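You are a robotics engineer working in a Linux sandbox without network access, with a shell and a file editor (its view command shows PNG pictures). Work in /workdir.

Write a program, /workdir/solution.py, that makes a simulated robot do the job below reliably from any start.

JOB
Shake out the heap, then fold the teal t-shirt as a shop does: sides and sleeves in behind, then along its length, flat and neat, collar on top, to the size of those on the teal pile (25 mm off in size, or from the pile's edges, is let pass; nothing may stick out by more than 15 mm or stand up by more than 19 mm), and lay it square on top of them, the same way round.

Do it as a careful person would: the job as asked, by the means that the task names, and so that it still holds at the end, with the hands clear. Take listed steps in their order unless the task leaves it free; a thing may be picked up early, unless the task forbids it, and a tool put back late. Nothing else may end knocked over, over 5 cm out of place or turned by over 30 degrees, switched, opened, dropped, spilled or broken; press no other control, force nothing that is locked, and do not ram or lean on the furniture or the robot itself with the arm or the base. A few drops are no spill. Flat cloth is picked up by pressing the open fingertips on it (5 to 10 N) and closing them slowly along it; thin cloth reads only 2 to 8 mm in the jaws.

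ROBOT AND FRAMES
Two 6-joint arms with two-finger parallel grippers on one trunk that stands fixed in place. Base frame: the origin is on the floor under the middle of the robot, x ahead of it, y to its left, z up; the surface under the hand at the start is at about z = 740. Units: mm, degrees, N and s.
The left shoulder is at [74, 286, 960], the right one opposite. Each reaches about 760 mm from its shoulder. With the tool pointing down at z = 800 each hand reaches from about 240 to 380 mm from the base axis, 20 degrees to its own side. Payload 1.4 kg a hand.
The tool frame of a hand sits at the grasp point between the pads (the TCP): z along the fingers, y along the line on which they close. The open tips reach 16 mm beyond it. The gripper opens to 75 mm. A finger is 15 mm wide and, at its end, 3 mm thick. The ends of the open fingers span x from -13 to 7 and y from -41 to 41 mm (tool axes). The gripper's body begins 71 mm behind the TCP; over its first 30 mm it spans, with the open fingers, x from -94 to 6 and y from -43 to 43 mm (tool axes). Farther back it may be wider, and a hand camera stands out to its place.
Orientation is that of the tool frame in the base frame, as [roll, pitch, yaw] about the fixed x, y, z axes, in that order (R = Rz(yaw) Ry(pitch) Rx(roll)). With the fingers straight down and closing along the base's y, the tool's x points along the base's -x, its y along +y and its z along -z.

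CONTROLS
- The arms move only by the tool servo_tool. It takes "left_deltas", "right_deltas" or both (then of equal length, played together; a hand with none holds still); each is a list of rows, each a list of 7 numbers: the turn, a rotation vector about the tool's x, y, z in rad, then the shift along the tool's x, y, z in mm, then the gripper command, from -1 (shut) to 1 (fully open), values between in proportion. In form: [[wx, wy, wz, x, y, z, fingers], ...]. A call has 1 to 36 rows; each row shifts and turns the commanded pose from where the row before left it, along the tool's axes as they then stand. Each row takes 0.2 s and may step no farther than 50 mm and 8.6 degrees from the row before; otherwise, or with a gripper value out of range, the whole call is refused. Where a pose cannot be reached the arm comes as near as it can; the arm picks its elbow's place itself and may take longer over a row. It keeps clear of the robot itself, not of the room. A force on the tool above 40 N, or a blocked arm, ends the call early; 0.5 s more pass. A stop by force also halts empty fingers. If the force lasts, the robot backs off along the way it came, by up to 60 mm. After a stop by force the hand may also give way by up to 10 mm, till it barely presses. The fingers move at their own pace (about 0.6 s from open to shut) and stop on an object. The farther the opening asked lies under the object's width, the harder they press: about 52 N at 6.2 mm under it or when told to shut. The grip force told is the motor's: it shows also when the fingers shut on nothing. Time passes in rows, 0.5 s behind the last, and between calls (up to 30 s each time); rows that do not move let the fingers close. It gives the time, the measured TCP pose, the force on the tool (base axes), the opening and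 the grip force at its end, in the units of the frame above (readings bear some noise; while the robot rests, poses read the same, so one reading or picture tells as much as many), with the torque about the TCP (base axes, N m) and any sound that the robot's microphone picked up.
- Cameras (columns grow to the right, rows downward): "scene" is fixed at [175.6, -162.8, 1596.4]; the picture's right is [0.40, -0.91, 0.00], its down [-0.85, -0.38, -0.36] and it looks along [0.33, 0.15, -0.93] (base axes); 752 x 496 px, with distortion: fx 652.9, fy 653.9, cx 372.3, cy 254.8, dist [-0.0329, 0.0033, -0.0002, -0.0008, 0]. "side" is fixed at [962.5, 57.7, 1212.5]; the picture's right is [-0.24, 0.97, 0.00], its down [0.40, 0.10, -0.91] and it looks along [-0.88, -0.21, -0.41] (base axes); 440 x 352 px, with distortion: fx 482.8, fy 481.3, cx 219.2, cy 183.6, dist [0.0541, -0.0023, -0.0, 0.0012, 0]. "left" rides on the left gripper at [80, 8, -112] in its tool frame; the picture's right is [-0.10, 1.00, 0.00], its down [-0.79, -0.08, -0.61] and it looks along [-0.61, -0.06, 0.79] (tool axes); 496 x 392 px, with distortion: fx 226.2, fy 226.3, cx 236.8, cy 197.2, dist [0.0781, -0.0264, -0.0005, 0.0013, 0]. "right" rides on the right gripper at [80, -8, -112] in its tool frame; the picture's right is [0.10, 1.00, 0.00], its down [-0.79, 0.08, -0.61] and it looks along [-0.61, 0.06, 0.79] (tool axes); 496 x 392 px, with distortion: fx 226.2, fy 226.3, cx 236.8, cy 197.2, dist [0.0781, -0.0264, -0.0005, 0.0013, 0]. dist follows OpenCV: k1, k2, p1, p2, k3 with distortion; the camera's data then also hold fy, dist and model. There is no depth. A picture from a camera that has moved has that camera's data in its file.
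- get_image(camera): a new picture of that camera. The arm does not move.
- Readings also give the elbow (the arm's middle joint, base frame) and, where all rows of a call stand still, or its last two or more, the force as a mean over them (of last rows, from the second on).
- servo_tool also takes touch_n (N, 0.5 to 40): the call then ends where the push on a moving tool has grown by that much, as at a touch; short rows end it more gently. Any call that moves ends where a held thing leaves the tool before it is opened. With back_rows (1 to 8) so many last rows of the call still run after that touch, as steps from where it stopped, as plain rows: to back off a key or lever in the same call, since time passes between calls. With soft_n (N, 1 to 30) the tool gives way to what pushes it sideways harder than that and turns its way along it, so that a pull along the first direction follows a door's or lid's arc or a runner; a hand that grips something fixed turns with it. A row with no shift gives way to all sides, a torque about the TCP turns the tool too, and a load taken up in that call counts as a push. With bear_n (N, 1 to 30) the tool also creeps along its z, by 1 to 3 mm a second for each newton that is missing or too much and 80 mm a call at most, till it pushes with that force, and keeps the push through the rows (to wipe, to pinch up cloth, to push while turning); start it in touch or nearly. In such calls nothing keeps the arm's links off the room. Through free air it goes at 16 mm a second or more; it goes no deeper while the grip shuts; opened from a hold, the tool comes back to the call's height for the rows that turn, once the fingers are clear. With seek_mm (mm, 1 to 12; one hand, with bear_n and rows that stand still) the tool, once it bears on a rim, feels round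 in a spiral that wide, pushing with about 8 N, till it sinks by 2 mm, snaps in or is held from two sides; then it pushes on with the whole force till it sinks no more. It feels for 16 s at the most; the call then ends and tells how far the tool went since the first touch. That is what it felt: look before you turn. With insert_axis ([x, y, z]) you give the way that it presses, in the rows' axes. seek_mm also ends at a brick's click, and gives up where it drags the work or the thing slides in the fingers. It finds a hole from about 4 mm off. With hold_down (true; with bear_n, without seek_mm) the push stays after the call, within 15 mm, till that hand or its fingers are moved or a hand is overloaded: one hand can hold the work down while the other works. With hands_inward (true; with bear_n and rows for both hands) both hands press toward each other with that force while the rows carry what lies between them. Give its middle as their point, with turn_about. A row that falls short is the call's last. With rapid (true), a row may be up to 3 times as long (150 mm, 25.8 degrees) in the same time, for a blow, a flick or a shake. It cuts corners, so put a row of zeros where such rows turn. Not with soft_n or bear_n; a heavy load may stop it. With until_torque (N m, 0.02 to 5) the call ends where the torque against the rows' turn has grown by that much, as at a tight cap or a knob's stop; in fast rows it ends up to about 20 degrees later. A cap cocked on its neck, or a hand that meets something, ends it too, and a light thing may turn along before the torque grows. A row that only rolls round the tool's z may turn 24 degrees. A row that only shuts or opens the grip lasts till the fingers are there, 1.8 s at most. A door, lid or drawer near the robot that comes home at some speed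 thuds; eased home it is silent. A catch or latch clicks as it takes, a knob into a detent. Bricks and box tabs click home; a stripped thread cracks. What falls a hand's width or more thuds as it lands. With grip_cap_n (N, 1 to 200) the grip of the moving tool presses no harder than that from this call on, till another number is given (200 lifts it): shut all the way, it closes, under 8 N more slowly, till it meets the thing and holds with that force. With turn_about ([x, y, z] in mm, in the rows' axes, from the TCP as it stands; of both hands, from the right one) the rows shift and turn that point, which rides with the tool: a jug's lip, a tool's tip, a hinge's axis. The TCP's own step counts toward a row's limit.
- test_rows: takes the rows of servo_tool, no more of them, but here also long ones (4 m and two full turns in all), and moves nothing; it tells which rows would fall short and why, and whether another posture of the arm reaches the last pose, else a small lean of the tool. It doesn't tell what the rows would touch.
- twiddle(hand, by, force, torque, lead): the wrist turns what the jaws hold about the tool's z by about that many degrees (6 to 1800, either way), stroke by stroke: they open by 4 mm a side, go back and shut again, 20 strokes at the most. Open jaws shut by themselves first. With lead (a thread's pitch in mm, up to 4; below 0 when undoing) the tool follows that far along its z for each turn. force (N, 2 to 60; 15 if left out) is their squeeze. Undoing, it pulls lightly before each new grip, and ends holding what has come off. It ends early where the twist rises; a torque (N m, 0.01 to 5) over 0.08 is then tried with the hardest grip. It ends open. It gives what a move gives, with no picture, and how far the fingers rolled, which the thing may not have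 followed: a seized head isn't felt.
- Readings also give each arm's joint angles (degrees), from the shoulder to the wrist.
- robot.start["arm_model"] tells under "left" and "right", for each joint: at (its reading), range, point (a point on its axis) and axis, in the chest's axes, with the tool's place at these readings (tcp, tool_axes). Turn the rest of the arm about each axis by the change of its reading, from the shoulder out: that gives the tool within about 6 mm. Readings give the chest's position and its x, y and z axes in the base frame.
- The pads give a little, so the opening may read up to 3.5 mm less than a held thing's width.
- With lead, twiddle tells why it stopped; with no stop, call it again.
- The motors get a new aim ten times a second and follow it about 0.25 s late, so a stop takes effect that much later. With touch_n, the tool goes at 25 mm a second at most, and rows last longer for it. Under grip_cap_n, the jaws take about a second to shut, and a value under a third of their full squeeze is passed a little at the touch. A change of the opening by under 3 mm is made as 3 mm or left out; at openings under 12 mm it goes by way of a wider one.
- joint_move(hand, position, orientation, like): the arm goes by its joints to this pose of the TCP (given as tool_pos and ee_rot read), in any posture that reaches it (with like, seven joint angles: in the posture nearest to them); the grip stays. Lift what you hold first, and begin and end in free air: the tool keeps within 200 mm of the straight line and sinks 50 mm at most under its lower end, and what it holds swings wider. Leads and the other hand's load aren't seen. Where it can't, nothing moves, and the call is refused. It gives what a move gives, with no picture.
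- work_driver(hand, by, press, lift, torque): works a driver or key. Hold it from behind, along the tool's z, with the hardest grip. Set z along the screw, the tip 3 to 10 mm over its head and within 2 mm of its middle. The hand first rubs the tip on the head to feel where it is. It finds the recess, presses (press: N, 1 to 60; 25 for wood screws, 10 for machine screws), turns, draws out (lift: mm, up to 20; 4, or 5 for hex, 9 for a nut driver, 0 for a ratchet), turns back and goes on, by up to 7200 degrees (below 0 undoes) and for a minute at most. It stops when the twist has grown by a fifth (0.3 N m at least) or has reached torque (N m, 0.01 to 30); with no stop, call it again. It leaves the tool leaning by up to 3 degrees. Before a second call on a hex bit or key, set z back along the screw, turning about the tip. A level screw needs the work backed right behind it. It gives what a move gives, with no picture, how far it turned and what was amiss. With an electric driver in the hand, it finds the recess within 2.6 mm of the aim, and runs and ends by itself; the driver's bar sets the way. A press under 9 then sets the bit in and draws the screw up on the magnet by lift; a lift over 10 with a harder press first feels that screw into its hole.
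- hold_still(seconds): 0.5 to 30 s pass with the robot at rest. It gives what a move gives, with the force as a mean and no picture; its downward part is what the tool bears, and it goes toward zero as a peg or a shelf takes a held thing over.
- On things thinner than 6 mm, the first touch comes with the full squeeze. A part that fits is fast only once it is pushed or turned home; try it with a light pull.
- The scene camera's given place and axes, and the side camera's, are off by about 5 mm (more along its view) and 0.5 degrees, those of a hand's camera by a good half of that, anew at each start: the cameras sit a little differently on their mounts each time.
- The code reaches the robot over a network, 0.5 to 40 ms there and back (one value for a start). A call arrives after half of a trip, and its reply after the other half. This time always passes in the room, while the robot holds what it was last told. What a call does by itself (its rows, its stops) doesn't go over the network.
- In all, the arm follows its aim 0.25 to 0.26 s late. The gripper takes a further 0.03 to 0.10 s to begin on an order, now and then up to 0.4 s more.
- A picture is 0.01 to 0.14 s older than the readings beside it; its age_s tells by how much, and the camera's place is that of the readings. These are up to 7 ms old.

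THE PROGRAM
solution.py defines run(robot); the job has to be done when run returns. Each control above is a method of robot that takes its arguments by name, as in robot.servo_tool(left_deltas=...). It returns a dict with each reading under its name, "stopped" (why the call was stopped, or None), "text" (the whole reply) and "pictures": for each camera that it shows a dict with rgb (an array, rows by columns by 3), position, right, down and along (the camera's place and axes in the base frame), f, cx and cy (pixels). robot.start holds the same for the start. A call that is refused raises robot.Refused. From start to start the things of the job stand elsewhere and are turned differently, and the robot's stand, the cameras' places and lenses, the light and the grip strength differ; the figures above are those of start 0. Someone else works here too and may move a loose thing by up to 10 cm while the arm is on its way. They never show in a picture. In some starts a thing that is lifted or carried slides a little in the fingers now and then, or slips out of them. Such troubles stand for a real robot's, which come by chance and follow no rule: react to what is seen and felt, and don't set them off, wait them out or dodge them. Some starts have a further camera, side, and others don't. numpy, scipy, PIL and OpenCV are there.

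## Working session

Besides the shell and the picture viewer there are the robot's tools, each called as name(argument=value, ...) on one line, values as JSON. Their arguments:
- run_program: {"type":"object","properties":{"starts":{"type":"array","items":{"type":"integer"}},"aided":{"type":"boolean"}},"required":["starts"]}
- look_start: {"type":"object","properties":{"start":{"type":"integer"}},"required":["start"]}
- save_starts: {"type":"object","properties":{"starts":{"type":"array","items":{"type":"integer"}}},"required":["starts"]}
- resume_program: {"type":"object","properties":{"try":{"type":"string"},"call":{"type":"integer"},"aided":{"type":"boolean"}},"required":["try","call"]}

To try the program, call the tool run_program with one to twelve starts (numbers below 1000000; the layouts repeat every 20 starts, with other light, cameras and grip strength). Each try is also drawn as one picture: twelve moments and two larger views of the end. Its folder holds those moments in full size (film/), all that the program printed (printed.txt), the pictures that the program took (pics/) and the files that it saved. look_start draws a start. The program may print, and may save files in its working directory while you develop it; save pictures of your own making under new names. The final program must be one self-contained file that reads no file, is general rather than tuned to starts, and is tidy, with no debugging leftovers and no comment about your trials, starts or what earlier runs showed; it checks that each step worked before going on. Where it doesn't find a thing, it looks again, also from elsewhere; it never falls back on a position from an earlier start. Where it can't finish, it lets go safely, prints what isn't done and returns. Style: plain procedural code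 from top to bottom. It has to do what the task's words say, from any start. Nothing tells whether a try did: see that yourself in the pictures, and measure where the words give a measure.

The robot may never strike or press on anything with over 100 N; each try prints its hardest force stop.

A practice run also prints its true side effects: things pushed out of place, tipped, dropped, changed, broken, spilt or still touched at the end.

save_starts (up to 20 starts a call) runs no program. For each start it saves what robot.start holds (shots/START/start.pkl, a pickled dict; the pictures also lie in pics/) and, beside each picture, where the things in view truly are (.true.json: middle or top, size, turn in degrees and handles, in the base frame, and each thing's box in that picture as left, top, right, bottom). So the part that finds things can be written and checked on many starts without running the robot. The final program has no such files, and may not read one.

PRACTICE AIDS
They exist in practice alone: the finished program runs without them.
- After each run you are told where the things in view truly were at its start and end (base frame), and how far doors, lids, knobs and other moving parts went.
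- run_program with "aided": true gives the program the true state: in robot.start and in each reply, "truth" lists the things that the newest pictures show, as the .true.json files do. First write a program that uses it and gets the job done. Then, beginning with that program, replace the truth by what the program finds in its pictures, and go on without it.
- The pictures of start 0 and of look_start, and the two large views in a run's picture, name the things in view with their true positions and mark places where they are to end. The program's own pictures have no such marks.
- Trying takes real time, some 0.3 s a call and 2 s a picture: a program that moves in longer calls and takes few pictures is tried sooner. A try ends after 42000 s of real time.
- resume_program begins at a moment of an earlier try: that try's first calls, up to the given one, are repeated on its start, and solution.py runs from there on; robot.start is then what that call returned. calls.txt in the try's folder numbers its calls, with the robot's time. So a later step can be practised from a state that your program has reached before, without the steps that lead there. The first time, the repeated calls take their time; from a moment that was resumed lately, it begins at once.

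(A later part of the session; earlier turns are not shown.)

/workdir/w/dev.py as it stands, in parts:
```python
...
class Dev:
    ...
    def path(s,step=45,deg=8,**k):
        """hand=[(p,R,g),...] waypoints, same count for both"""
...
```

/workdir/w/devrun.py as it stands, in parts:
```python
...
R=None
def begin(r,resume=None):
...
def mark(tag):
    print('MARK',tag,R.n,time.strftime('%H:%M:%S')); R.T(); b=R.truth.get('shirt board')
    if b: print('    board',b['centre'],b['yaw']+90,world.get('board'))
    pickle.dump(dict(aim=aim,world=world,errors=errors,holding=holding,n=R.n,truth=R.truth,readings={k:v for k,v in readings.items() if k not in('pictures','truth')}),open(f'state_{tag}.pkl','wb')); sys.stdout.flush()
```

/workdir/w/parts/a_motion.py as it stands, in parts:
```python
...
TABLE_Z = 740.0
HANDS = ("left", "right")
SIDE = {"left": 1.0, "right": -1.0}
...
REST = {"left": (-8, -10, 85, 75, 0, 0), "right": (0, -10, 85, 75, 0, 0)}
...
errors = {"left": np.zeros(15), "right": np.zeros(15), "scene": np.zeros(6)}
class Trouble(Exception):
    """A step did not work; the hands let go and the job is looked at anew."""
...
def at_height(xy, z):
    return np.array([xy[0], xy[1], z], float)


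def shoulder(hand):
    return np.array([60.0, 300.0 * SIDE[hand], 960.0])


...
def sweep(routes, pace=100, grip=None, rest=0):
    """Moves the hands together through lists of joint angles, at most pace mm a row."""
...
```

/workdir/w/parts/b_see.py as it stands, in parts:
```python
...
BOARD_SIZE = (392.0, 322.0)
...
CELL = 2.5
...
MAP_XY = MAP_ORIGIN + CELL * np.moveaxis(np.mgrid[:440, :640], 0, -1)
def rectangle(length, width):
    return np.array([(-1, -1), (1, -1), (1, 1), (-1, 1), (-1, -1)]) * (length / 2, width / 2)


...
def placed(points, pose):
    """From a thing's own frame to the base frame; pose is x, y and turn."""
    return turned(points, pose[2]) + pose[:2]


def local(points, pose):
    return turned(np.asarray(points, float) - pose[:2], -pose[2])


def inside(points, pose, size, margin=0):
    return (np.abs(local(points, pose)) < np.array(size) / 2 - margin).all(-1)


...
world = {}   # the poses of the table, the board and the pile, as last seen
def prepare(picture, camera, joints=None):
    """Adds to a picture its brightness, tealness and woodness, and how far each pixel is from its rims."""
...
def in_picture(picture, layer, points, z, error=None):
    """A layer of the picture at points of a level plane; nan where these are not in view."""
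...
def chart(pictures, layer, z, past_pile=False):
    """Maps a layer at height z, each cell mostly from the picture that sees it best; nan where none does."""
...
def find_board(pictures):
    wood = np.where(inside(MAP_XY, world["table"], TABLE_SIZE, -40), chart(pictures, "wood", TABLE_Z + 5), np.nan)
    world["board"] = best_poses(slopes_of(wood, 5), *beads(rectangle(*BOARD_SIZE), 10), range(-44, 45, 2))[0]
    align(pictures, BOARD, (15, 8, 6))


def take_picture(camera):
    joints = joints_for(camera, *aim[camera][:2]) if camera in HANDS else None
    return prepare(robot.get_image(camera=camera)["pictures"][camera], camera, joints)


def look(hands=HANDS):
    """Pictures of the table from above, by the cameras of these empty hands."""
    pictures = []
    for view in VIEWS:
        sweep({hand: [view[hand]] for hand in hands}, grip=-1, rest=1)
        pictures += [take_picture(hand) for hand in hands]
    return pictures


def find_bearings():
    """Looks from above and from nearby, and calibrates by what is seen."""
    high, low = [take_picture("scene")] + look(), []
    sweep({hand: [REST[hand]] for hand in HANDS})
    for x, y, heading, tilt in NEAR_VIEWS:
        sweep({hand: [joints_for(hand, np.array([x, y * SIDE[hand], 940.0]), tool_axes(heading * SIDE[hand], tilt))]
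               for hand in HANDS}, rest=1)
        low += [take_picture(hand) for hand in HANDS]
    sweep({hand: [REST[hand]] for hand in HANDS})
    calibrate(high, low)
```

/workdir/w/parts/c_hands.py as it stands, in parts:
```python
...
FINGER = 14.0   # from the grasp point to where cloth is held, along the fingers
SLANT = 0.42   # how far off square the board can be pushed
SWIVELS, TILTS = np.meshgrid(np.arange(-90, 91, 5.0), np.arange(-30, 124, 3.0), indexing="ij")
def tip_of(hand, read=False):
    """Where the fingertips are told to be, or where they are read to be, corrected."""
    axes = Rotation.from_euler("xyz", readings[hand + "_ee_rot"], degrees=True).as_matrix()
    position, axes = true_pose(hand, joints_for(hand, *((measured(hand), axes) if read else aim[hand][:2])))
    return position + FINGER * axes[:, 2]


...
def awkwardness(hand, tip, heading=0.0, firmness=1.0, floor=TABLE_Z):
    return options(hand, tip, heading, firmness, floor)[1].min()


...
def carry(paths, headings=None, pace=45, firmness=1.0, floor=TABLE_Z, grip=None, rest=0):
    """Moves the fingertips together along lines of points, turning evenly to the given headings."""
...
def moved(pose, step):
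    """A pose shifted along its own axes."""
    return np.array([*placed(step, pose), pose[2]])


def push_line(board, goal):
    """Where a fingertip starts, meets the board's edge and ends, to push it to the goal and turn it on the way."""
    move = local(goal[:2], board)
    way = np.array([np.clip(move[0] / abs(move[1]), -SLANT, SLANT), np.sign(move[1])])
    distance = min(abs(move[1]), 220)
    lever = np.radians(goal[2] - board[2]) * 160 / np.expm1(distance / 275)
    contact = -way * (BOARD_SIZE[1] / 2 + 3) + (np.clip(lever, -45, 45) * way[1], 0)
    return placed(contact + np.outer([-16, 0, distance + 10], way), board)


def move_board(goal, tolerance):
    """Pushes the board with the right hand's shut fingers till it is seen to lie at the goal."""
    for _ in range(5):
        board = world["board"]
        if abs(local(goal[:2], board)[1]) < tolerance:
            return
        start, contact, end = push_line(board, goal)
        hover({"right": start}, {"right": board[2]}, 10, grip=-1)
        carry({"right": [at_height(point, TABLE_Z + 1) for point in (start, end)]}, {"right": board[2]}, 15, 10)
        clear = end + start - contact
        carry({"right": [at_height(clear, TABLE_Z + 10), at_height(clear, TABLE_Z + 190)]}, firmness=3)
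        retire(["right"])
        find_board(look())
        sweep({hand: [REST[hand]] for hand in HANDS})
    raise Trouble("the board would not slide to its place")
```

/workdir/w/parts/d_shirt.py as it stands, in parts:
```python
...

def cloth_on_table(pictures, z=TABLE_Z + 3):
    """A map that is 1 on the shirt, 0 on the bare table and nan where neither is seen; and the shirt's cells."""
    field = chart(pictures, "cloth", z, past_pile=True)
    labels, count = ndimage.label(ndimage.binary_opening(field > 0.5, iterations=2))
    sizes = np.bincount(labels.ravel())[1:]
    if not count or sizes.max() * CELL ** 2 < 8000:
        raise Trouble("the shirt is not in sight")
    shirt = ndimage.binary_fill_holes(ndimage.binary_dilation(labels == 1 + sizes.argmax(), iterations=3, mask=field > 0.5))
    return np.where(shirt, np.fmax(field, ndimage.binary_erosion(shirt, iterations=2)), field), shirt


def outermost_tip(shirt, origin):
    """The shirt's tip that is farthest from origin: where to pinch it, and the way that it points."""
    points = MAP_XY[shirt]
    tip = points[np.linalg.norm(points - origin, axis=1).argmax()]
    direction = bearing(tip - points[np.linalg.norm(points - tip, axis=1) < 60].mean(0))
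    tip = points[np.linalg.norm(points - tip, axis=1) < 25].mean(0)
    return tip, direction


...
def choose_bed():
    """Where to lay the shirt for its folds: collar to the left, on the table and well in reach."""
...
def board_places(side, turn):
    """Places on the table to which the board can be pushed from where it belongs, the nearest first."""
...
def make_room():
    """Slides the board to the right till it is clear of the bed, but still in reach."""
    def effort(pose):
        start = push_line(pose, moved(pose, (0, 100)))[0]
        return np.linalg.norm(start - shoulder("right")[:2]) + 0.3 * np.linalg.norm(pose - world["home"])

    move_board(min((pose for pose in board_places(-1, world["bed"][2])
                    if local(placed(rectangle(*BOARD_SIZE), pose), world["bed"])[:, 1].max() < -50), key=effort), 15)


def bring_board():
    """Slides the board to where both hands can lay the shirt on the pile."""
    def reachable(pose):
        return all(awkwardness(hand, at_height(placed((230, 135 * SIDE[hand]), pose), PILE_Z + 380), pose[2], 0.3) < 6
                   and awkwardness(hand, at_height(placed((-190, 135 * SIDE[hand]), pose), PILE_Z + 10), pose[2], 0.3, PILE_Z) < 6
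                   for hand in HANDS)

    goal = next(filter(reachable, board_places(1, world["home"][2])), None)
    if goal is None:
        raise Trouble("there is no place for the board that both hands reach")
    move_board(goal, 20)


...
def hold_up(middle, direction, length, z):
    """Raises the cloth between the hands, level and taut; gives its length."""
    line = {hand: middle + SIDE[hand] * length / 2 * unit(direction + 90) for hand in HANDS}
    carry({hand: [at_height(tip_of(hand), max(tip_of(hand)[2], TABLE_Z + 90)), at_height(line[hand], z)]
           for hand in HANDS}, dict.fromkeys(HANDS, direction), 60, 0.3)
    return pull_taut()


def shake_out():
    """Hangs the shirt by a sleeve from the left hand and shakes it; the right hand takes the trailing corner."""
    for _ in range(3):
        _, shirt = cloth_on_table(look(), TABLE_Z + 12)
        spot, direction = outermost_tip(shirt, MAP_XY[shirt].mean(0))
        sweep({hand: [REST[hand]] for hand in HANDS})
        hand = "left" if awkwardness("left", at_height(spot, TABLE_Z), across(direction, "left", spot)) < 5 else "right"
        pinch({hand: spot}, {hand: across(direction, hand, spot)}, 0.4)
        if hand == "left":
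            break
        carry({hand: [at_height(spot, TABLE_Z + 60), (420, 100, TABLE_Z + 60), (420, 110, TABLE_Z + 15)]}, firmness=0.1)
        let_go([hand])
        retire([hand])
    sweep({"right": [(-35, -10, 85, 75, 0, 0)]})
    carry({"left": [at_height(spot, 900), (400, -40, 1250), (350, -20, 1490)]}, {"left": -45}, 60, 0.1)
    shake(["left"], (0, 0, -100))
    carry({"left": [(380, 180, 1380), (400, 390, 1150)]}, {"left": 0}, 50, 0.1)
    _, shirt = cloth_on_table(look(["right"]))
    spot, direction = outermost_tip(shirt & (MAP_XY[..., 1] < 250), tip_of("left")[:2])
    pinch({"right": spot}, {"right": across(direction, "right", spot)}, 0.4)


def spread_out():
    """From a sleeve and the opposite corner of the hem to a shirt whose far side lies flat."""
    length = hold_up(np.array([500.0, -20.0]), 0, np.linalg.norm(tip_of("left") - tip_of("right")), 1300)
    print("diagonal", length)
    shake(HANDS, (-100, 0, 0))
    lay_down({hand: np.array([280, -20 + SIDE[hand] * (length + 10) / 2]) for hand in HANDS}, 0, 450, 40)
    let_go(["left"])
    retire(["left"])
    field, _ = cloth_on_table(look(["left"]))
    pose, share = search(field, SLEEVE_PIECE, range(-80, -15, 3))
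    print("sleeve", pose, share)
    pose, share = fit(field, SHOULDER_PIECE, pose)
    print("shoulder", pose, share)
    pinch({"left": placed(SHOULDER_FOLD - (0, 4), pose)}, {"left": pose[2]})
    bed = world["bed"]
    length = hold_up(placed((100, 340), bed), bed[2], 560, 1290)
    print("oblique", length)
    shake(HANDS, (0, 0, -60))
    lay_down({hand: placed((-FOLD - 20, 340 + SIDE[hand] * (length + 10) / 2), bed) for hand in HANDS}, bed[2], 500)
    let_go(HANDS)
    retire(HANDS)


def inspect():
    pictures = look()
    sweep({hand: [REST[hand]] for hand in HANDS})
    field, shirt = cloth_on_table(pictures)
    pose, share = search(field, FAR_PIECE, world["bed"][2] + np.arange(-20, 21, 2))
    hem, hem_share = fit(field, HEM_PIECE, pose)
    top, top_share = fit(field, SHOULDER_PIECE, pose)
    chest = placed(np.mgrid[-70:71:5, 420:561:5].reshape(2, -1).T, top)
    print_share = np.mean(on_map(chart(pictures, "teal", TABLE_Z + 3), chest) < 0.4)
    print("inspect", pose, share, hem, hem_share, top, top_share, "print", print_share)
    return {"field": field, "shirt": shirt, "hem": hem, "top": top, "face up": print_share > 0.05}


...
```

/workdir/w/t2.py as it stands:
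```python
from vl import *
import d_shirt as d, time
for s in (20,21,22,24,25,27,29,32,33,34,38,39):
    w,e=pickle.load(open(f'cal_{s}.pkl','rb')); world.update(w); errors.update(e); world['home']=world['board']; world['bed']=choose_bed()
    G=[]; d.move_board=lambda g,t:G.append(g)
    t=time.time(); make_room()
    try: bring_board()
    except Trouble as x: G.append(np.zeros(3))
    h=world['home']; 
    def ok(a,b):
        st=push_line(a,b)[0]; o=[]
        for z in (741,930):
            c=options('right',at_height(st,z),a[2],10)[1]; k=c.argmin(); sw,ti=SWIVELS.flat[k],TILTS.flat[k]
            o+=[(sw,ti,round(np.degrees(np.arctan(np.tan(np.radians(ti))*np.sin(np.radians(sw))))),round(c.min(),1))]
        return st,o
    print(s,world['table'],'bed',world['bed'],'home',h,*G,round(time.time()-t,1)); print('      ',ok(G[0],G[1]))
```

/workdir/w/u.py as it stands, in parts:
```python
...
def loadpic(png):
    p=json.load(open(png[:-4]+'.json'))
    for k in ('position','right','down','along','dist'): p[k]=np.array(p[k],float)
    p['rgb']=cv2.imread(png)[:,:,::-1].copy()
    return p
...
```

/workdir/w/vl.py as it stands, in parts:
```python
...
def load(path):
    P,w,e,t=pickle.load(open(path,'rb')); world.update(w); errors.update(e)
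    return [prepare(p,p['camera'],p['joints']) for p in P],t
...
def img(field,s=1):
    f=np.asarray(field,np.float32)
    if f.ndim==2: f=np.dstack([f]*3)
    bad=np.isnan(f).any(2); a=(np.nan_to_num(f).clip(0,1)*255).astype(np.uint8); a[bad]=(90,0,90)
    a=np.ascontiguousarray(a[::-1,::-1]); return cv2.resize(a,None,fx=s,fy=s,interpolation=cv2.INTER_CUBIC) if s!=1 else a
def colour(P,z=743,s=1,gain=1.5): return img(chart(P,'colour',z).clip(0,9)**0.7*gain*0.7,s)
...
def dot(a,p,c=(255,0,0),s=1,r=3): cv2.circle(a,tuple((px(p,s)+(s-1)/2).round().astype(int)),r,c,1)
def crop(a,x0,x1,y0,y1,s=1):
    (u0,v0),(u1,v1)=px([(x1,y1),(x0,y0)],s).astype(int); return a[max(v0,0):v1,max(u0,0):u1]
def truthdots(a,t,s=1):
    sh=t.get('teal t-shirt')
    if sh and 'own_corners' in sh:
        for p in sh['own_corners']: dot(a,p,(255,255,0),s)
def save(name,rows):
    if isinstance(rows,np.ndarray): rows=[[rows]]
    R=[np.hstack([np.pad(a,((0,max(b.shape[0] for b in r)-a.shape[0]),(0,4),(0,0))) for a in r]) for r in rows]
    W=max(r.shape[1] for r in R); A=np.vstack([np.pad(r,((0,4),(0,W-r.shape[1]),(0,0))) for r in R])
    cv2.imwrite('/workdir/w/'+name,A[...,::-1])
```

```bash
cd /workdir; python3 - <<'E'
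p='w/parts/c_hands.py'; s=open(p).read()
s=s.replace("SLANT = 0.42","SLANT = 0.55")
s=s.replace('''    contact = -way * (BOARD_SIZE[1] / 2 + 3) + (np.clip(lever, -45, 45) * way[1], 0)
    return placed(contact + np.outer([-16, 0, distance + 10], way), board)
''','''    contact = -way * (BOARD_SIZE[1] / 2 + 3) + (np.clip(lever, -45, 45) * way[1], 0)
    for nearer in range(0, 121, 20):
        line = placed(contact - (nearer, 0) + np.outer([-16, 0, min(distance + 10, 240 - 1.5 * nearer)], way), board)
        if awkwardness("right", at_height(line[0], TABLE_Z), board[2], 10) < 8:
            return line
    raise Trouble("the board's edge is out of reach")
''')
open(p,'w').write(s)
p='w/parts/d_shirt.py'; s=open(p).read()
s=s.replace('''        start = push_line(pose, moved(pose, (0, 100)))[0]
        return np.linalg.norm(start - shoulder("right")[:2]) + 0.3 * np.linalg.norm(pose - world["home"])
''','''        return (np.linalg.norm(placed((0, -BOARD_SIZE[1] / 2), pose) - shoulder("right")[:2]).clip(570)
                + 0.3 * np.linalg.norm(pose - world["home"]))
''')
s=s.replace('board_places(1, world["home"][2])','board_places(1, world["board"][2])')
open(p,'w').write(s)
E
cat > solution.py <<'E'
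import sys; sys.path.insert(0,'/workdir/w')
import devrun, devlog; from devrun import mark
from d_shirt import *
import d_shirt as d, traceback
def show(t): mark(t); print({k:(v['centre'],v['yaw']+90) for k,v in devrun.R.truth.items() if 'pile' in k})
def run(r):
    devrun.begin(r)
    try:
        find_bearings(); world['home']=world['board']; world['bed']=choose_bed(); print(world['bed']); show('cal')
        make_room(); show('room')
        move_board(moved(world['board'],(0,150)),20); show('left')
        move_board(world['home'],15); show('home')
    except Exception: traceback.print_exc(file=sys.stdout)
E
cd w; python3 t2.py
```

```text
20 [ 554.4 -423.   -14.6] bed [ 380. -430.   -8.] home [ 362.2 -516.2  -13.8] [ 331.2 -642.5   -8. ] [ 361.7 -279.3  -13.8] 0.3
       (array([ 303.1, -820.3]), [(0.0, 33.0, 0, 0.4), (0.0, 51.0, 0, 1.0)])
21 [ 539.6 -382.8   -7.8] bed [ 380. -410.    0.] home [ 363.7 -507.2   -8.8] [ 345.4 -625.8    0. ] [ 329.3 -340.    -8.8] 0.2
       (array([ 335.6, -805.8]), [(0.0, 33.0, 0, 0.4), (0.0, 57.0, 0, 1.3)])
22 [ 549.4 -372.7   -3.8] bed [ 375. -400.    0.] home [ 388.1 -548.3    5.3] [ 360.  -621.2    0. ] [ 353.7 -390.8    5.3] 0.2
       (array([ 376.9, -801.2]), [(0.0, 42.0, 0, 0.8), (0.0, 63.0, 0, 1.6)])
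24 [ 535.8 -423.8  -12. ] bed [ 375. -450.   -4.] home [ 343.  -600.5   -5.7] [ 307.5 -657.3   -4. ] [ 337.2 -348.7   -5.7] 0.3
       (array([ 286.4, -836.2]), [(0.0, 39.0, 0, 0.6), (0.0, 63.0, 0, 1.6)])
25 [ 524.2 -399.2   -9. ] bed [ 375. -440.    0.] home [ 344.2 -551.5  -11.8] [ 295.  -653.6    0. ] [ 314.1 -351.1  -11.8] 0.3
       (array([ 256.7, -833.6]), [(0.0, 45.0, 0, 0.8), (-5.0, 60.0, -9, 2.1)])
27 [ 521.7 -416.4  -12. ] bed [ 375. -440.   -3.] home [ 329.4 -583.     0.7] [ 312.9 -653.2   -3. ] [ 327.2 -393.     0.7] 0.2
       (array([ 311.4, -833.4]), [(0.0, 45.0, 0, 0.8), (0.0, 66.0, 0, 1.8)])
29 [ 536.8 -385.    -7.5] bed [ 375. -410.    0.] home [ 362.6 -573.9  -10.6] [ 353.4 -623.     0. ] [ 347.3 -306.4  -10.6] 0.3
       (array([ 332.5, -803. ]), [(0.0, 30.0, 0, 0.4), (0.0, 54.0, 0, 1.2)])
32 [ 648.3 -148.8   14.1] bed [ 445. -330.    6.] home [ 548.3 -381.5   13. ] [ 545.8 -536.     6. ] [ 491.8 -312.4   13. ] 0.1
       (array([ 564.4, -715.1]), [(-15.0, 45.0, -15, 7.4), (0.0, 66.0, 0, 1.7)])
33 [ 645.7 -194.3    9.8] bed [ 425. -330.    4.] home [ 575.6 -346.2   16.5] [ 541.3 -544.1    4. ] [ 518.  -269.4   16.5] 0.1
       (array([ 564.9, -722.9]), [(-15.0, 45.0, -15, 6.6), (0.0, 66.0, 0, 1.7)])
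34 [ 650.3 -170.8   12.3] bed [ 435. -330.    5.] home [ 518.2 -383.6    9.4] [ 524.4 -534.6    5. ] [ 466.  -311.1    9.4] 0.1
       (array([ 580.6, -710.4]), [(-15.0, 45.0, -15, 7.1), (0.0, 66.0, 0, 1.7)])
38 [ 637.7 -214.6   10. ] bed [ 410. -340.    3.] home [ 515.4 -419.9   18.7] [ 497.6 -552.6    3. ] [ 468.4 -362.    18.7] 0.1
       (array([ 568.3, -729.2]), [(-5.0, 45.0, -5, 1.6), (0.0, 60.0, 0, 1.4)])
39 [ 664.4 -174.6   11.9] bed [ 445. -330.    6.] home [ 539.2 -372.9   18.7] [ 534.6 -532.9    6. ] [ 499.7 -333.5   18.7] 0.1
       (array([ 578.6, -709.2]), [(-10.0, 45.0, -10, 4.1), (0.0, 63.0, 0, 1.6)])
```

run_program(starts=[20,27,25,33,32,39], aided=true)

```text
start 20: the program ran to its end; ended at 82 s after 58 calls; force stops 0; side effects: none; picture: runs/014_start20/film.png
truly, at the start (base frame, mm): teal t-shirt middle [497.0, -159.0, 784.0], its own corners (two of the hem, then the upper outer ends) [[482.0, -252.0, 744.0], [482.0, -144.0, 742.0], [599.0, -268.0, 752.0], [422.0, -211.0, 741.0]], the middle of its top edge [556.0, -61.0, 745.0], 12% lying open; folded teal t-shirt middle [355.0, -511.0, 777.0], turned -103.0 degrees; folded teal t-shirt middle [360.0, -518.0, 758.0], turned -105.0 degrees; shirt board middle [362.0, -517.0, 744.0], turned -104.0 degrees
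truly, at the end (base frame, mm): teal t-shirt middle [497.0, -159.0, 784.0], its own corners (two of the hem, then the upper outer ends) [[482.0, -252.0, 744.0], [482.0, -144.0, 742.0], [599.0, -268.0, 752.0], [422.0, -211.0, 741.0]], the middle of its top edge [556.0, -61.0, 745.0], 12% lying open; smoked cupboard door middle [98.0, 506.0, 1228.0], turned to 0.0 degrees (shut 0.0, open 110.0); folded teal t-shirt middle [356.0, -502.0, 777.0], turned -100.0 degrees; folded teal t-shirt middle [361.0, -509.0, 758.0], turned -103.0 degrees; shirt board middle [364.0, -508.0, 744.0], turned -102.0 degrees
truly, parts that move: smoked cupboard door turns from 0 (shut) to 110 (open) degrees: 0 at the start, 0 to 0 on the way, 0 at the end

start 27: the program ran to its end; ended at 81 s after 58 calls; force stops 0; side effects: none; picture: runs/014_start27/film.png
truly, at the start (base frame, mm): teal t-shirt middle [453.0, -151.0, 784.0], its own corners (two of the hem, then the upper outer ends) [[442.0, -245.0, 744.0], [436.0, -137.0, 742.0], [560.0, -254.0, 752.0], [381.0, -207.0, 741.0]], the middle of its top edge [505.0, -50.0, 745.0], 12% lying open; folded teal t-shirt middle [326.0, -578.0, 777.0], turned -88.0 degrees; folded teal t-shirt middle [333.0, -583.0, 758.0], turned -90.0 degrees; shirt board middle [335.0, -582.0, 744.0], turned -89.0 degrees
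truly, at the end (base frame, mm): teal t-shirt middle [453.0, -151.0, 784.0], its own corners (two of the hem, then the upper outer ends) [[442.0, -245.0, 744.0], [436.0, -137.0, 742.0], [560.0, -254.0, 752.0], [381.0, -207.0, 741.0]], the middle of its top edge [505.0, -50.0, 745.0], 12% lying open; smoked cupboard door middle [16.0, 490.0, 1228.0], turned to 0.0 degrees (shut 0.0, open 110.0); folded teal t-shirt middle [336.0, -568.0, 777.0], turned -95.0 degrees; folded teal t-shirt middle [342.0, -574.0, 758.0], turned -98.0 degrees; shirt board middle [344.0, -573.0, 744.0], turned -97.0 degrees
truly, parts that move: smoked cupboard door turns from 0 (shut) to 110 (open) degrees: 0 at the start, 0 to 0 on the way, 0 at the end

start 25: the program ran to its end; ended at 98 s after 70 calls; force stops 0; side effects: none; picture: runs/014_start25/film.png
truly, at the start (base frame, mm): teal t-shirt middle [487.0, -131.0, 784.0], its own corners (two of the hem, then the upper outer ends) [[493.0, -37.0, 744.0], [504.0, -144.0, 742.0], [375.0, -33.0, 752.0], [557.0, -72.0, 741.0]], the middle of its top edge [440.0, -235.0, 745.0], 12% lying open
truly, at the end (base frame, mm): teal t-shirt middle [487.0, -131.0, 784.0], its own corners (two of the hem, then the upper outer ends) [[493.0, -37.0, 744.0], [504.0, -144.0, 742.0], [375.0, -33.0, 752.0], [557.0, -72.0, 741.0]], the middle of its top edge [440.0, -235.0, 745.0], 12% lying open; folded teal t-shirt middle [337.0, -533.0, 777.0], turned -98.0 degrees; folded teal t-shirt middle [343.0, -539.0, 758.0], turned -101.0 degrees; shirt board middle [345.0, -538.0, 744.0], turned -99.0 degrees; smoked cupboard door middle [-28.0, 478.0, 1228.0], turned to 0.0 degrees (shut 0.0, open 110.0)
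truly, parts that move: smoked cupboard door turns from 0 (shut) to 110 (open) degrees: 0 at the start, 0 to 0 on the way, 0 at the end

start 33: the program ran to its end; ended at 100 s after 70 calls; force stops 0; side effects: none; picture: runs/014_start33/film.png
truly, at the start (base frame, mm): teal t-shirt middle [526.0, 46.0, 784.0], its own corners (two of the hem, then the upper outer ends) [[502.0, 137.0, 744.0], [546.0, 39.0, 742.0], [388.0, 103.0, 752.0], [573.0, 125.0, 741.0]], the middle of its top edge [514.0, -67.0, 745.0], 12% lying open
truly, at the end (base frame, mm): teal t-shirt middle [526.0, 46.0, 784.0], its own corners (two of the hem, then the upper outer ends) [[502.0, 137.0, 744.0], [546.0, 39.0, 742.0], [388.0, 103.0, 752.0], [573.0, 125.0, 741.0]], the middle of its top edge [514.0, -67.0, 745.0], 12% lying open; folded teal t-shirt middle [538.0, -348.0, 777.0], turned -83.0 degrees; folded teal t-shirt middle [545.0, -353.0, 758.0], turned -86.0 degrees; shirt board middle [546.0, -351.0, 744.0], turned -84.0 degrees

start 32: the program ran to its end; ended at 82 s after 58 calls; force stops 0; side effects: none; picture: runs/014_start32/film.png
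truly, at the start (base frame, mm): teal t-shirt middle [468.0, 49.0, 784.0], its own corners (two of the hem, then the upper outer ends) [[500.0, -40.0, 744.0], [448.0, 55.0, 742.0], [610.0, 3.0, 752.0], [428.0, -33.0, 741.0]], the middle of its top edge [472.0, 163.0, 745.0], 12% lying open
truly, at the end (base frame, mm): teal t-shirt middle [468.0, 49.0, 784.0], its own corners (two of the hem, then the upper outer ends) [[500.0, -40.0, 744.0], [448.0, 55.0, 742.0], [610.0, 3.0, 752.0], [428.0, -33.0, 741.0]], the middle of its top edge [472.0, 163.0, 745.0], 12% lying open; folded teal t-shirt middle [510.0, -377.0, 777.0], turned -93.0 degrees; folded teal t-shirt middle [515.0, -383.0, 758.0], turned -96.0 degrees; shirt board middle [517.0, -382.0, 744.0], turned -94.0 degrees

start 39: the program ran to its end; ended at 99 s after 70 calls; force stops 0; side effects: none; picture: runs/014_start39/film.png
truly, at the start (base frame, mm): teal t-shirt middle [534.0, 63.0, 784.0], its own corners (two of the hem, then the upper outer ends) [[506.0, 153.0, 744.0], [555.0, 57.0, 742.0], [394.0, 115.0, 752.0], [578.0, 143.0, 741.0]], the middle of its top edge [527.0, -51.0, 745.0], 12% lying open
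truly, at the end (base frame, mm): teal t-shirt middle [534.0, 63.0, 784.0], its own corners (two of the hem, then the upper outer ends) [[506.0, 153.0, 744.0], [555.0, 57.0, 742.0], [394.0, 115.0, 752.0], [578.0, 143.0, 741.0]], the middle of its top edge [527.0, -51.0, 745.0], 12% lying open; folded teal t-shirt middle [507.0, -375.0, 777.0], turned -81.0 degrees; folded teal t-shirt middle [514.0, -380.0, 758.0], turned -84.0 degrees; shirt board middle [516.0, -378.0, 744.0], turned -82.0 degrees
```

```bash
cd /workdir/runs; for s in 20 27 25 33 32 39; do echo == $s; grep -E "board \[|pile|w0.0$" 014_start$s/log.txt | grep -v '|l' | grep -vE '^#[0-9]+ [0-9]+r [0-9.]+s ([0-9]+R|[0-5]) ' | cut -c1-130 ; done
```

```text
== 20
    board [362.0, -517.0, 744.0] -14.0 [ 361.2 -516.4  -13.7]
{'pile': ([355.0, -511.0, 777.0], -13.0), 'pile2': ([360.0, -518.0, 758.0], -15.0)}
#25 2r 35.0s 12  |r 340,-464,758 e2,11,4 F-2,4,2 w0.0
    board [341.0, -628.0, 744.0] -10.0 [ 341.1 -627.9  -10.1]
{'pile': ([334.0, -623.0, 777.0], -9.0), 'pile2': ([339.0, -629.0, 758.0], -12.0)}
#37 3r 53.7s 14  |r 339,-652,758 e5,-24,7 F1,-5,1 w0.0
    board [370.0, -495.0, 744.0] -10.0 [ 369.5 -493.8  -10.3]
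{'pile': ([363.0, -490.0, 777.0], -9.0), 'pile2': ([368.0, -496.0, 758.0], -12.0)}
#49 1r 70.2s 6  |r 469,-365,755 e13,13,3 F-1,2,2 w0.0
    board [364.0, -508.0, 744.0] -12.0 [ 362.9 -506.6  -11.6]
{'pile': ([356.0, -502.0, 777.0], -10.0), 'pile2': ([361.0, -509.0, 758.0], -13.0)}
== 27
    board [335.0, -582.0, 744.0] 1.0 [ 330.7 -579.3    1.1]
{'pile': ([326.0, -578.0, 777.0], 2.0), 'pile2': ([333.0, -583.0, 758.0], 0.0)}
#25 2r 33.9s 8  |r 375,-486,760 e2,8,4 F-2,3,3 w0.0
    board [297.0, -624.0, 744.0] -11.0 [ 293.9 -622.5  -11.3]
{'pile': ([290.0, -619.0, 777.0], -10.0), 'pile2': ([295.0, -625.0, 758.0], -13.0)}
#37 3r 52.3s 14  |r 285,-663,765 e2,-19,5 F0,-4,0 w0.0
    board [332.0, -486.0, 744.0] -12.0 [ 328.3 -482.1  -11.8]
{'pile': ([324.0, -480.0, 777.0], -11.0), 'pile2': ([329.0, -486.0, 758.0], -13.0)}
#49 2r 69.5s 11  |r 276,-410,757 e-5,10,2 F-2,3,0 w0.0
    board [344.0, -573.0, 744.0] -7.0 [ 339.8 -570.    -6.6]
{'pile': ([336.0, -568.0, 777.0], -5.0), 'pile2': ([342.0, -574.0, 758.0], -8.0)}
== 25
    board [346.0, -549.0, 744.0] -11.0 [ 342.7 -550.2  -11.7]
{'pile': ([339.0, -544.0, 777.0], -10.0), 'pile2': ([344.0, -550.0, 758.0], -13.0)}
#25 2r 34.8s 10  |r 287,-439,757 e-9,23,4 F-2,6,4 w0.0
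#37 1r 50.7s 6  |r 339,-463,756 e2,10,4 F-1,4,2 w0.0
    board [350.0, -629.0, 744.0] -6.0 [ 346.2 -631.1   -5.9]
{'pile': ([342.0, -624.0, 777.0], -4.0), 'pile2': ([348.0, -630.0, 758.0], -7.0)}
    board [370.0, -496.0, 744.0] -6.0 [ 367.  -497.1   -6.4]
{'pile': ([362.0, -491.0, 777.0], -5.0), 'pile2': ([368.0, -497.0, 758.0], -8.0)}
#61 2r 86.3s 8  |r 468,-395,755 e15,12,4 F3,3,4 w0.0
    board [345.0, -538.0, 744.0] -9.0 [ 341.6 -539.    -9.5]
{'pile': ([337.0, -533.0, 777.0], -8.0), 'pile2': ([343.0, -539.0, 758.0], -11.0)}
== 33
    board [578.0, -345.0, 744.0] 17.0 [ 576.2 -344.3   16.8]
{'pile': ([569.0, -344.0, 777.0], 18.0), 'pile2': ([576.0, -347.0, 758.0], 15.0)}
#25 3r 36.1s 18  |r 618,-348,765 e11,16,7 F8,1,2 w0.0
#37 1r 52.3s 7  |r 496,-383,760 e-5,10,3 F-4,3,-0 w0.0
    board [538.0, -538.0, 744.0] 5.0 [ 536.3 -538.2    4.8]
{'pile': ([530.0, -535.0, 777.0], 6.0), 'pile2': ([537.0, -539.0, 758.0], 3.0)}
#49 3r 70.5s 14  |r 538,-561,761 e4,-16,4 F3,-4,0 w0.0
    board [531.0, -396.0, 744.0] 4.0 [ 528.7 -395.5    3.7]
{'pile': ([523.0, -392.0, 777.0], 5.0), 'pile2': ([529.0, -397.0, 758.0], 2.0)}
#61 2r 87.9s 8  |r 521,-520,760 e-1,-15,3 F2,-4,0 w0.0
    board [546.0, -351.0, 744.0] 6.0 [ 544.2 -351.     6. ]
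{'pile': ([538.0, -348.0, 777.0], 7.0), 'pile2': ([545.0, -353.0, 758.0], 4.0)}
== 32
    board [545.0, -380.0, 744.0] 13.0 [ 545.3 -381.3   13.5]
{'pile': ([536.0, -378.0, 777.0], 15.0), 'pile2': ([544.0, -382.0, 758.0], 12.0)}
#25 3r 35.9s 15  |r 579,-357,760 e4,10,3 F-5,2,-1 w0.0
#37 1r 52.0s 6  |r 384,-354,759 e-7,5,2 F-3,2,0 w0.0
    board [504.0, -524.0, 744.0] -3.0 [ 502.4 -525.3   -3.2]
{'pile': ([496.0, -520.0, 777.0], -2.0), 'pile2': ([502.0, -526.0, 758.0], -5.0)}
#49 3r 69.9s 14  |r 502,-536,755 e2,-15,1 F1,-4,0 w0.0
    board [517.0, -382.0, 744.0] -4.0 [ 516.1 -383.2   -4.4]
{'pile': ([510.0, -377.0, 777.0], -3.0), 'pile2': ([515.0, -383.0, 758.0], -6.0)}
    board [517.0, -382.0, 744.0] -4.0 [ 516.1 -383.2   -4.4]
{'pile': ([510.0, -377.0, 777.0], -3.0), 'pile2': ([515.0, -383.0, 758.0], -6.0)}
== 39
    board [540.0, -370.0, 744.0] 19.0 [ 538.9 -370.9   19.1]
{'pile': ([531.0, -369.0, 777.0], 20.0), 'pile2': ([539.0, -372.0, 758.0], 18.0)}
#25 4r 35.4s 16  |r 583,-353,765 e1,11,5 F-7,2,1 w0.0
#37 1r 51.6s 6  |r 456,-388,760 e-8,10,3 F-4,3,0 w0.0
    board [520.0, -538.0, 744.0] 8.0 [ 518.3 -540.1    7.7]
{'pile': ([512.0, -535.0, 777.0], 9.0), 'pile2': ([519.0, -539.0, 758.0], 6.0)}
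#49 2r 70.0s 14  |r 518,-567,764 e4,-16,2 F0,-3,1 w0.0
    board [509.0, -398.0, 744.0] 6.0 [ 507.5 -399.7    6.1]
{'pile': ([500.0, -395.0, 777.0], 7.0), 'pile2': ([507.0, -400.0, 758.0], 5.0)}
#61 1r 86.8s 6  |r 492,-551,762 e-1,-14,1 F-2,-2,2 w0.0
    board [516.0, -378.0, 744.0] 8.0 [ 514.3 -379.1    7.4]
{'pile': ([507.0, -375.0, 777.0], 9.0), 'pile2': ([514.0, -380.0, 758.0], 6.0)}
```

```bash
cd /workdir/w; cat > t4.py <<'E'
from vl import *
import re
from scipy.optimize import least_squares
D=[]
for s in (20,27,25,33,32,39):
    d=f'../runs/014_start{s}/'; L=open(d+'log.txt').read().split('\n')
    looks=sorted(glob.glob(d+'look_*.pkl')); B=[]
    for f in looks:
        P,w,e,t=pickle.load(open(f,'rb')); b=t['shirt board']; B.append(np.array([*b['centre'][:2],b['yaw']+90]))
    errors.update(e)
    rows=[re.match(r'#(\d+) \S+ \S+ (\d+)(R?) +\|r (\S+) e(\S+)',l) for l in L]; rows=[m for m in rows if m]
    byn={int(m[1]):np.array(eval(m[4])) for m in rows}
    for k,f in enumerate(looks[1:]):
        n=int(f[-7:-4]); a,b=byn[n-9],byn[n-8]
        D.append((s,B[k],B[k+1],a,b)); print(s,B[k],'->',B[k+1],'finger',local(a[:2],B[k]),local(b[:2],B[k]),'end in board',local(b[:2],B[k+1]))
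E
python3 t4.py; sed -n 24,40p ../runs/014_start27/log.txt | cut -c1-150
```

```text
20 [ 362. -517.  -14.] -> [ 341. -628.  -10.] finger [-28.7 177.3] [-34.2  46.1] end in board [-29.5 161.3]
20 [ 341. -628.  -10.] -> [ 370. -495.  -10.] finger [  -9.5 -182.4] [  2.2 -24. ] end in board [  -3.3 -160. ]
20 [ 370. -495.  -10.] -> [ 364. -508.  -12.] finger [ 80.3 183.7] [ 74.9 145.2] end in board [ 73.  161.7]
27 [ 335. -582.    1.] -> [ 297. -624.  -11.] finger [ 55.1 176.1] [41.7 95.3] end in board [ 50.2 150.3]
27 [ 297. -624.  -11.] -> [ 332. -486.  -12.] finger [ -24.  -201.3] [ -4.3 -40.6] end in board [  -9.2 -182.9]
27 [ 332. -486.  -12.] -> [ 344. -573.   -7.] finger [-88.7 181.5] [-70.6  62.7] end in board [-87.4 153.5]
25 [ 346. -549.  -11.] -> [ 354. -612.   -7.] finger [-89.6 183.3] [-78.9  96.7] end in board [-87.6 163.5]
25 [ 354. -612.   -7.] -> [ 350. -629.   -6.] finger [-25.  179.3] [-33.  146.1] end in board [-28.3 163.9]
25 [ 350. -629.   -6.] -> [ 370. -496.   -6.] finger [ -11.3 -179.2] [  1.5 -24. ] end in board [  -4.5 -158.3]
25 [ 370. -496.   -6.] -> [ 345. -538.   -9.] finger [108.2 176.3] [ 86.9 110.7] end in board [ 99.1 160.5]
33 [ 578. -345.   17.] -> [ 528. -515.    6.] finger [121.4 181.4] [ 37.4 -14.6] end in board [107.  156.7]
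33 [ 528. -515.    6.] -> [ 538. -538.    5.] finger [-37.4 179.9] [-18.  134.6] end in board [-28.3 158.1]
33 [ 538. -538.    5.] -> [ 531. -396.    4.] finger [ -14.  -182.5] [ -2.  -22.9] end in board [  -4.5 -165.1]
33 [ 531. -396.    4.] -> [ 546. -351.    6.] finger [ -59.1 -186.3] [ -18.6 -123. ] end in board [ -42.5 -165.5]
32 [ 545. -380.   13.] -> [ 495. -511.   -7.] finger [ 72.5 176.2] [38.3 14.8] end in board [ 64.6 163.1]
32 [ 495. -511.   -7.] -> [ 504. -524.   -3.] finger [-142.1  181. ] [-129.3  142.3] end in board [-128.7  163.5]
32 [ 504. -524.   -3.] -> [ 517. -382.   -4.] finger [  -5.9 -174.5] [ -1.4 -12.1] end in board [  -4.2 -154.7]
39 [ 540. -370.   19.] -> [ 512. -523.    8.] finger [110.3 182. ] [46.2  2.1] end in board [ 94.  158.5]
39 [ 512. -523.    8.] -> [ 520. -538.    8.] finger [-51.9 176.9] [-36.7 141.5] end in board [-42.5 157.4]
39 [ 520. -538.    8.] -> [ 509. -398.    6.] finger [ -18.2 -194.4] [ -6.  -28.4] end in board [  -8.7 -169. ]
39 [ 509. -398.    6.] -> [ 516. -378.    8.] finger [ -56.7 -195.1] [ -32.9 -150.4] end in board [ -47.8 -168. ]
#31 2r 42.8s 15R  |l 372,88,1200 e3,-2,-5 F0,-2,-0 w0.0 |r 442,-521,1092 e-2,-1,5 F0,0,0 w0.0
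LOOK 33
    T [[442, -245, 744], [436, -137, 742], [560, -254, 752], [381, -207, 741]] neck [505, -50, 745] open 0.12 top 884.0
#34 1r 45.5s 8R  |l 335,261,1112 e1,-0,1 F-1,0,-0 w0.0 |r 338,-301,1111 e1,-1,0 F0,-0,-0 w0.0
MARK room 34 16:38:27
    T [[442, -245, 744], [436, -137, 742], [560, -254, 752], [381, -207, 741]] neck [505, -50, 745] open 0.12 top 884.0
    board [297.0, -624.0, 744.0] -11.0 [ 293.9 -622.5  -11.3]
{'pile': ([290.0, -619.0, 777.0], -10.0), 'pile2': ([295.0, -625.0, 758.0], -13.0)}
#35 1r 48.0s 10R  |r 236,-816,836 e1,2,3 F-2,-1,0 w0.0
#36 1r 49.0s 2  |r 235,-817,786 e-0,1,6 F0,0,1 w0.0
#37 3r 52.3s 14  |r 285,-663,765 e2,-19,5 F0,-4,0 w0.0
#38 1r 53.9s 5  |r 280,-658,941 e1,2,-8 F-0,2,-2 w0.0
#39 1r 55.8s 7R  |r 338,-301,1113 e1,-1,2 F1,-1,2 w0.0
#40 1r 58.1s 9R  |l 466,167,1035 e-4,-2,1 F-4,0,-1 w0.0 |r 348,-116,1102 e-3,-1,2 F0,0,1 w0.0
#43 2r 61.8s 15R  |l 370,87,1200 e0,-3,-4 F0,1,-1 w0.0 |r 444,-521,1089 e-0,-1,2 F0,-0,-0 w0.0
LOOK 45
    T [[442, -245, 744], [436, -137, 742], [560, -254, 752], [381, -207, 741]] neck [505, -50, 745] open 0.12 top 884.0
```

```bash
cd /workdir; python3 - <<'E'
p='w/parts/c_hands.py'; s=open(p).read()
s=s.replace("np.clip(lever, -45, 45)","np.clip(lever, -30, 30)").replace("* 160 / np.expm1","* 110 / np.expm1")
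s=s.replace('''def move_board(goal, tolerance):
    """Pushes the board with the right hand's shut fingers till it is seen to lie at the goal."""''','''def move_board(goal, good):
    """Pushes the board towards a goal with the right hand's shut fingers till it is seen in a good place."""''')
s=s.replace('''        if abs(local(goal[:2], board)[1]) < tolerance:
''','''        if good(board) or abs(local(goal[:2], board)[1]) < 8:
''')
s=s.replace('''        find_board(look())
        sweep({hand: [REST[hand]] for hand in HANDS})
''','''        find_board(look())
''')
open(p,'w').write(s)
p='w/parts/b_see.py'; s=open(p).read()
s=s.replace('''        pictures += [take_picture(hand) for hand in hands]
    return pictures
''','''        pictures += [take_picture(hand) for hand in hands]
    sweep({hand: [REST[hand]] for hand in hands})
    return pictures
''')
s=s.replace('''    high, low = [take_picture("scene")] + look(), []
    sweep({hand: [REST[hand]] for hand in HANDS})
''','''    high, low = [take_picture("scene")] + look(), []
''')
open(p,'w').write(s)
p='w/parts/d_shirt.py'; s=open(p).read()
i=s.index('def cloth_on_table'); j=s.index('def outermost_tip')
s=s[:i]+'''def largest_patch(field):
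    labels, count = ndimage.label(ndimage.binary_opening(field > 0.5, iterations=2))
    sizes = np.bincount(labels.ravel())[1:]
    if not count or sizes.max() * CELL ** 2 < 8000:
        raise Trouble("the shirt is not in sight")
    return ndimage.binary_fill_holes(ndimage.binary_dilation(labels == 1 + sizes.argmax(), iterations=3, mask=field > 0.5))


def cloth_on_table(pictures, z=TABLE_Z + 3):
    """A map that is 1 on the shirt, 0 on the bare table and nan where neither is seen; and the shirt's cells."""
    field = chart(pictures, "cloth", z, past_pile=True)
    shirt = largest_patch(field)
    return np.where(shirt, np.fmax(field, ndimage.binary_erosion(shirt, iterations=2)), field), shirt


def heap_on_table():
    """The cells that the shirt covers in every view, so that its height adds nothing to its outline."""
    pictures = look()
    views = [in_picture(picture, "cloth", MAP_XY, TABLE_Z + 6) for picture in pictures]
    views.append(np.where(np.abs(MAP_XY[..., 1] - 30) < 320,
                          in_picture(take_picture("scene"), "cloth", MAP_XY, TABLE_Z + 6), np.nan))
    return largest_patch(np.where(inside(MAP_XY, world["board"], BOARD_SIZE, -10), 0, np.fmin.reduce(views)))


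'''+s[j:]
s=s.replace('''        _, shirt = cloth_on_table(look(), TABLE_Z + 12)
        spot, direction = outermost_tip(shirt, MAP_XY[shirt].mean(0))
        sweep({hand: [REST[hand]] for hand in HANDS})
''','''        shirt = heap_on_table()
        spot, direction = outermost_tip(shirt, MAP_XY[shirt].mean(0))
''')
s=s.replace('''    pictures = look()
    sweep({hand: [REST[hand]] for hand in HANDS})
''','''    pictures = look()
''')
i=s.index('    move_board(min((pose'); j=s.index('def bring_board')
s=s[:i]+'''    def room(pose):
        return -local(placed(rectangle(*BOARD_SIZE), pose), world["bed"])[:, 1].max()

    goal = min((pose for pose in board_places(-1, world["bed"][2]) if room(pose) > 50), key=effort)
    move_board(goal, lambda pose: room(pose) > 33)


'''+s[j:]
s=s.replace("    move_board(goal, 20)\n","    move_board(moved(goal, (0, 20)), reachable)\n")
s=s.replace('''    carry({"left": [(380, 180, 1380), (400, 390, 1150)]}, {"left": 0}, 50, 0.1)
''','''    carry({"left": [(380, 150, 1380), at_height(placed((20, 735), world["bed"]), 1130)]}, {"left": 0}, 50, 0.1)
''')
s=s.replace('''    length = hold_up(np.array([500.0, -20.0]), 0, np.linalg.norm(tip_of("left") - tip_of("right")), 1300)
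''','''    middle = world["bed"][1] + 325
    length = hold_up(np.array([490.0, middle]), 0, np.linalg.norm(tip_of("left") - tip_of("right")), 1300)
''').replace("np.array([280, -20 + SIDE","np.array([280, middle + SIDE")
open(p,'w').write(s)
E
cat > w/t1.py <<'E'
from vl import *
import d_shirt as d, json
from u import loadpic
out=[]
for s in (20,27,25,33,32,39):
    r=f'/workdir/runs/014_start{s}/'
    P,t=load(r+'look_008.pkl'); _,w,e,_=pickle.load(open(sorted(glob.glob(r+'look_*'))[1],'rb')); world.update(w); errors.update(e)
    sc=prepare(loadpic(r+'pics/002_scene.png'),'scene')
    d.look=lambda:P; d.take_picture=lambda c:sc
    sh=heap_on_table(); a=colour(P,gain=1.2); spot,dr=outermost_tip(sh,MAP_XY[sh].mean(0))
    a[img(sh^ndimage.binary_erosion(sh))[...,0]>0]=(255,0,0); dot(a,spot,(0,0,255)); truthdots(a,t); c=MAP_XY[sh].mean(0)
    out.append(cv2.resize(crop(a,c[0]-220,c[0]+220,c[1]-220,c[1]+220),None,fx=2,fy=2)); print(s,spot,dr,t['teal t-shirt']['own_corners'][2])
    bed=choose_bed(); print('   bed',bed,local(placed((20,735),bed),world['table']),local((490,bed[1]+325+395),world['table']),local((280,bed[1]+325+395),world['table']))
save('o.png',[out[:3],out[3:]])
E
cd w; python3 t1.py
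```

```text
20 [ 609.2 -246.7] -35.72878916151789 [599.0, -268.0, 752.0]
   bed [ 380. -420.   -8.] [-232.2  690.5] [-242.6  682.5] [-445.9  629.8]
27 [ 566.5 -232.1] -34.197461800604636 [560.0, -254.0, 752.0]
   bed [ 380. -430.   -2.] [-236.3  678.9] [-170.4  678.2] [-376.2  636.1]
25 [363.8 -52.9] 147.88694093644665 [375.0, -33.0, 752.0]
   bed [ 375. -420.    0.] [-234.9  685.5] [-138.8  685.3] [-346.3  653. ]
33 [384.8  82.7] 162.66659963667533 [388.0, 103.0, 752.0]
   bed [ 425. -330.    4.] [-144.   633.8] [-51.7 602.8] [-258.5  639. ]
32 [610.2  23.8] -13.439799458413727 [610.0, 3.0, 752.0]
   bed [ 435. -330.    5.] [-107.4  602.8] [-14.9 564.7] [-218.3  616.8]
39 [392.9  92.5] 169.6921370907138 [394.0, 115.0, 752.0]
   bed [ 445. -330.    6.] [-146.4  620.4] [-49.5 586.1] [-254.8  630.4]
```

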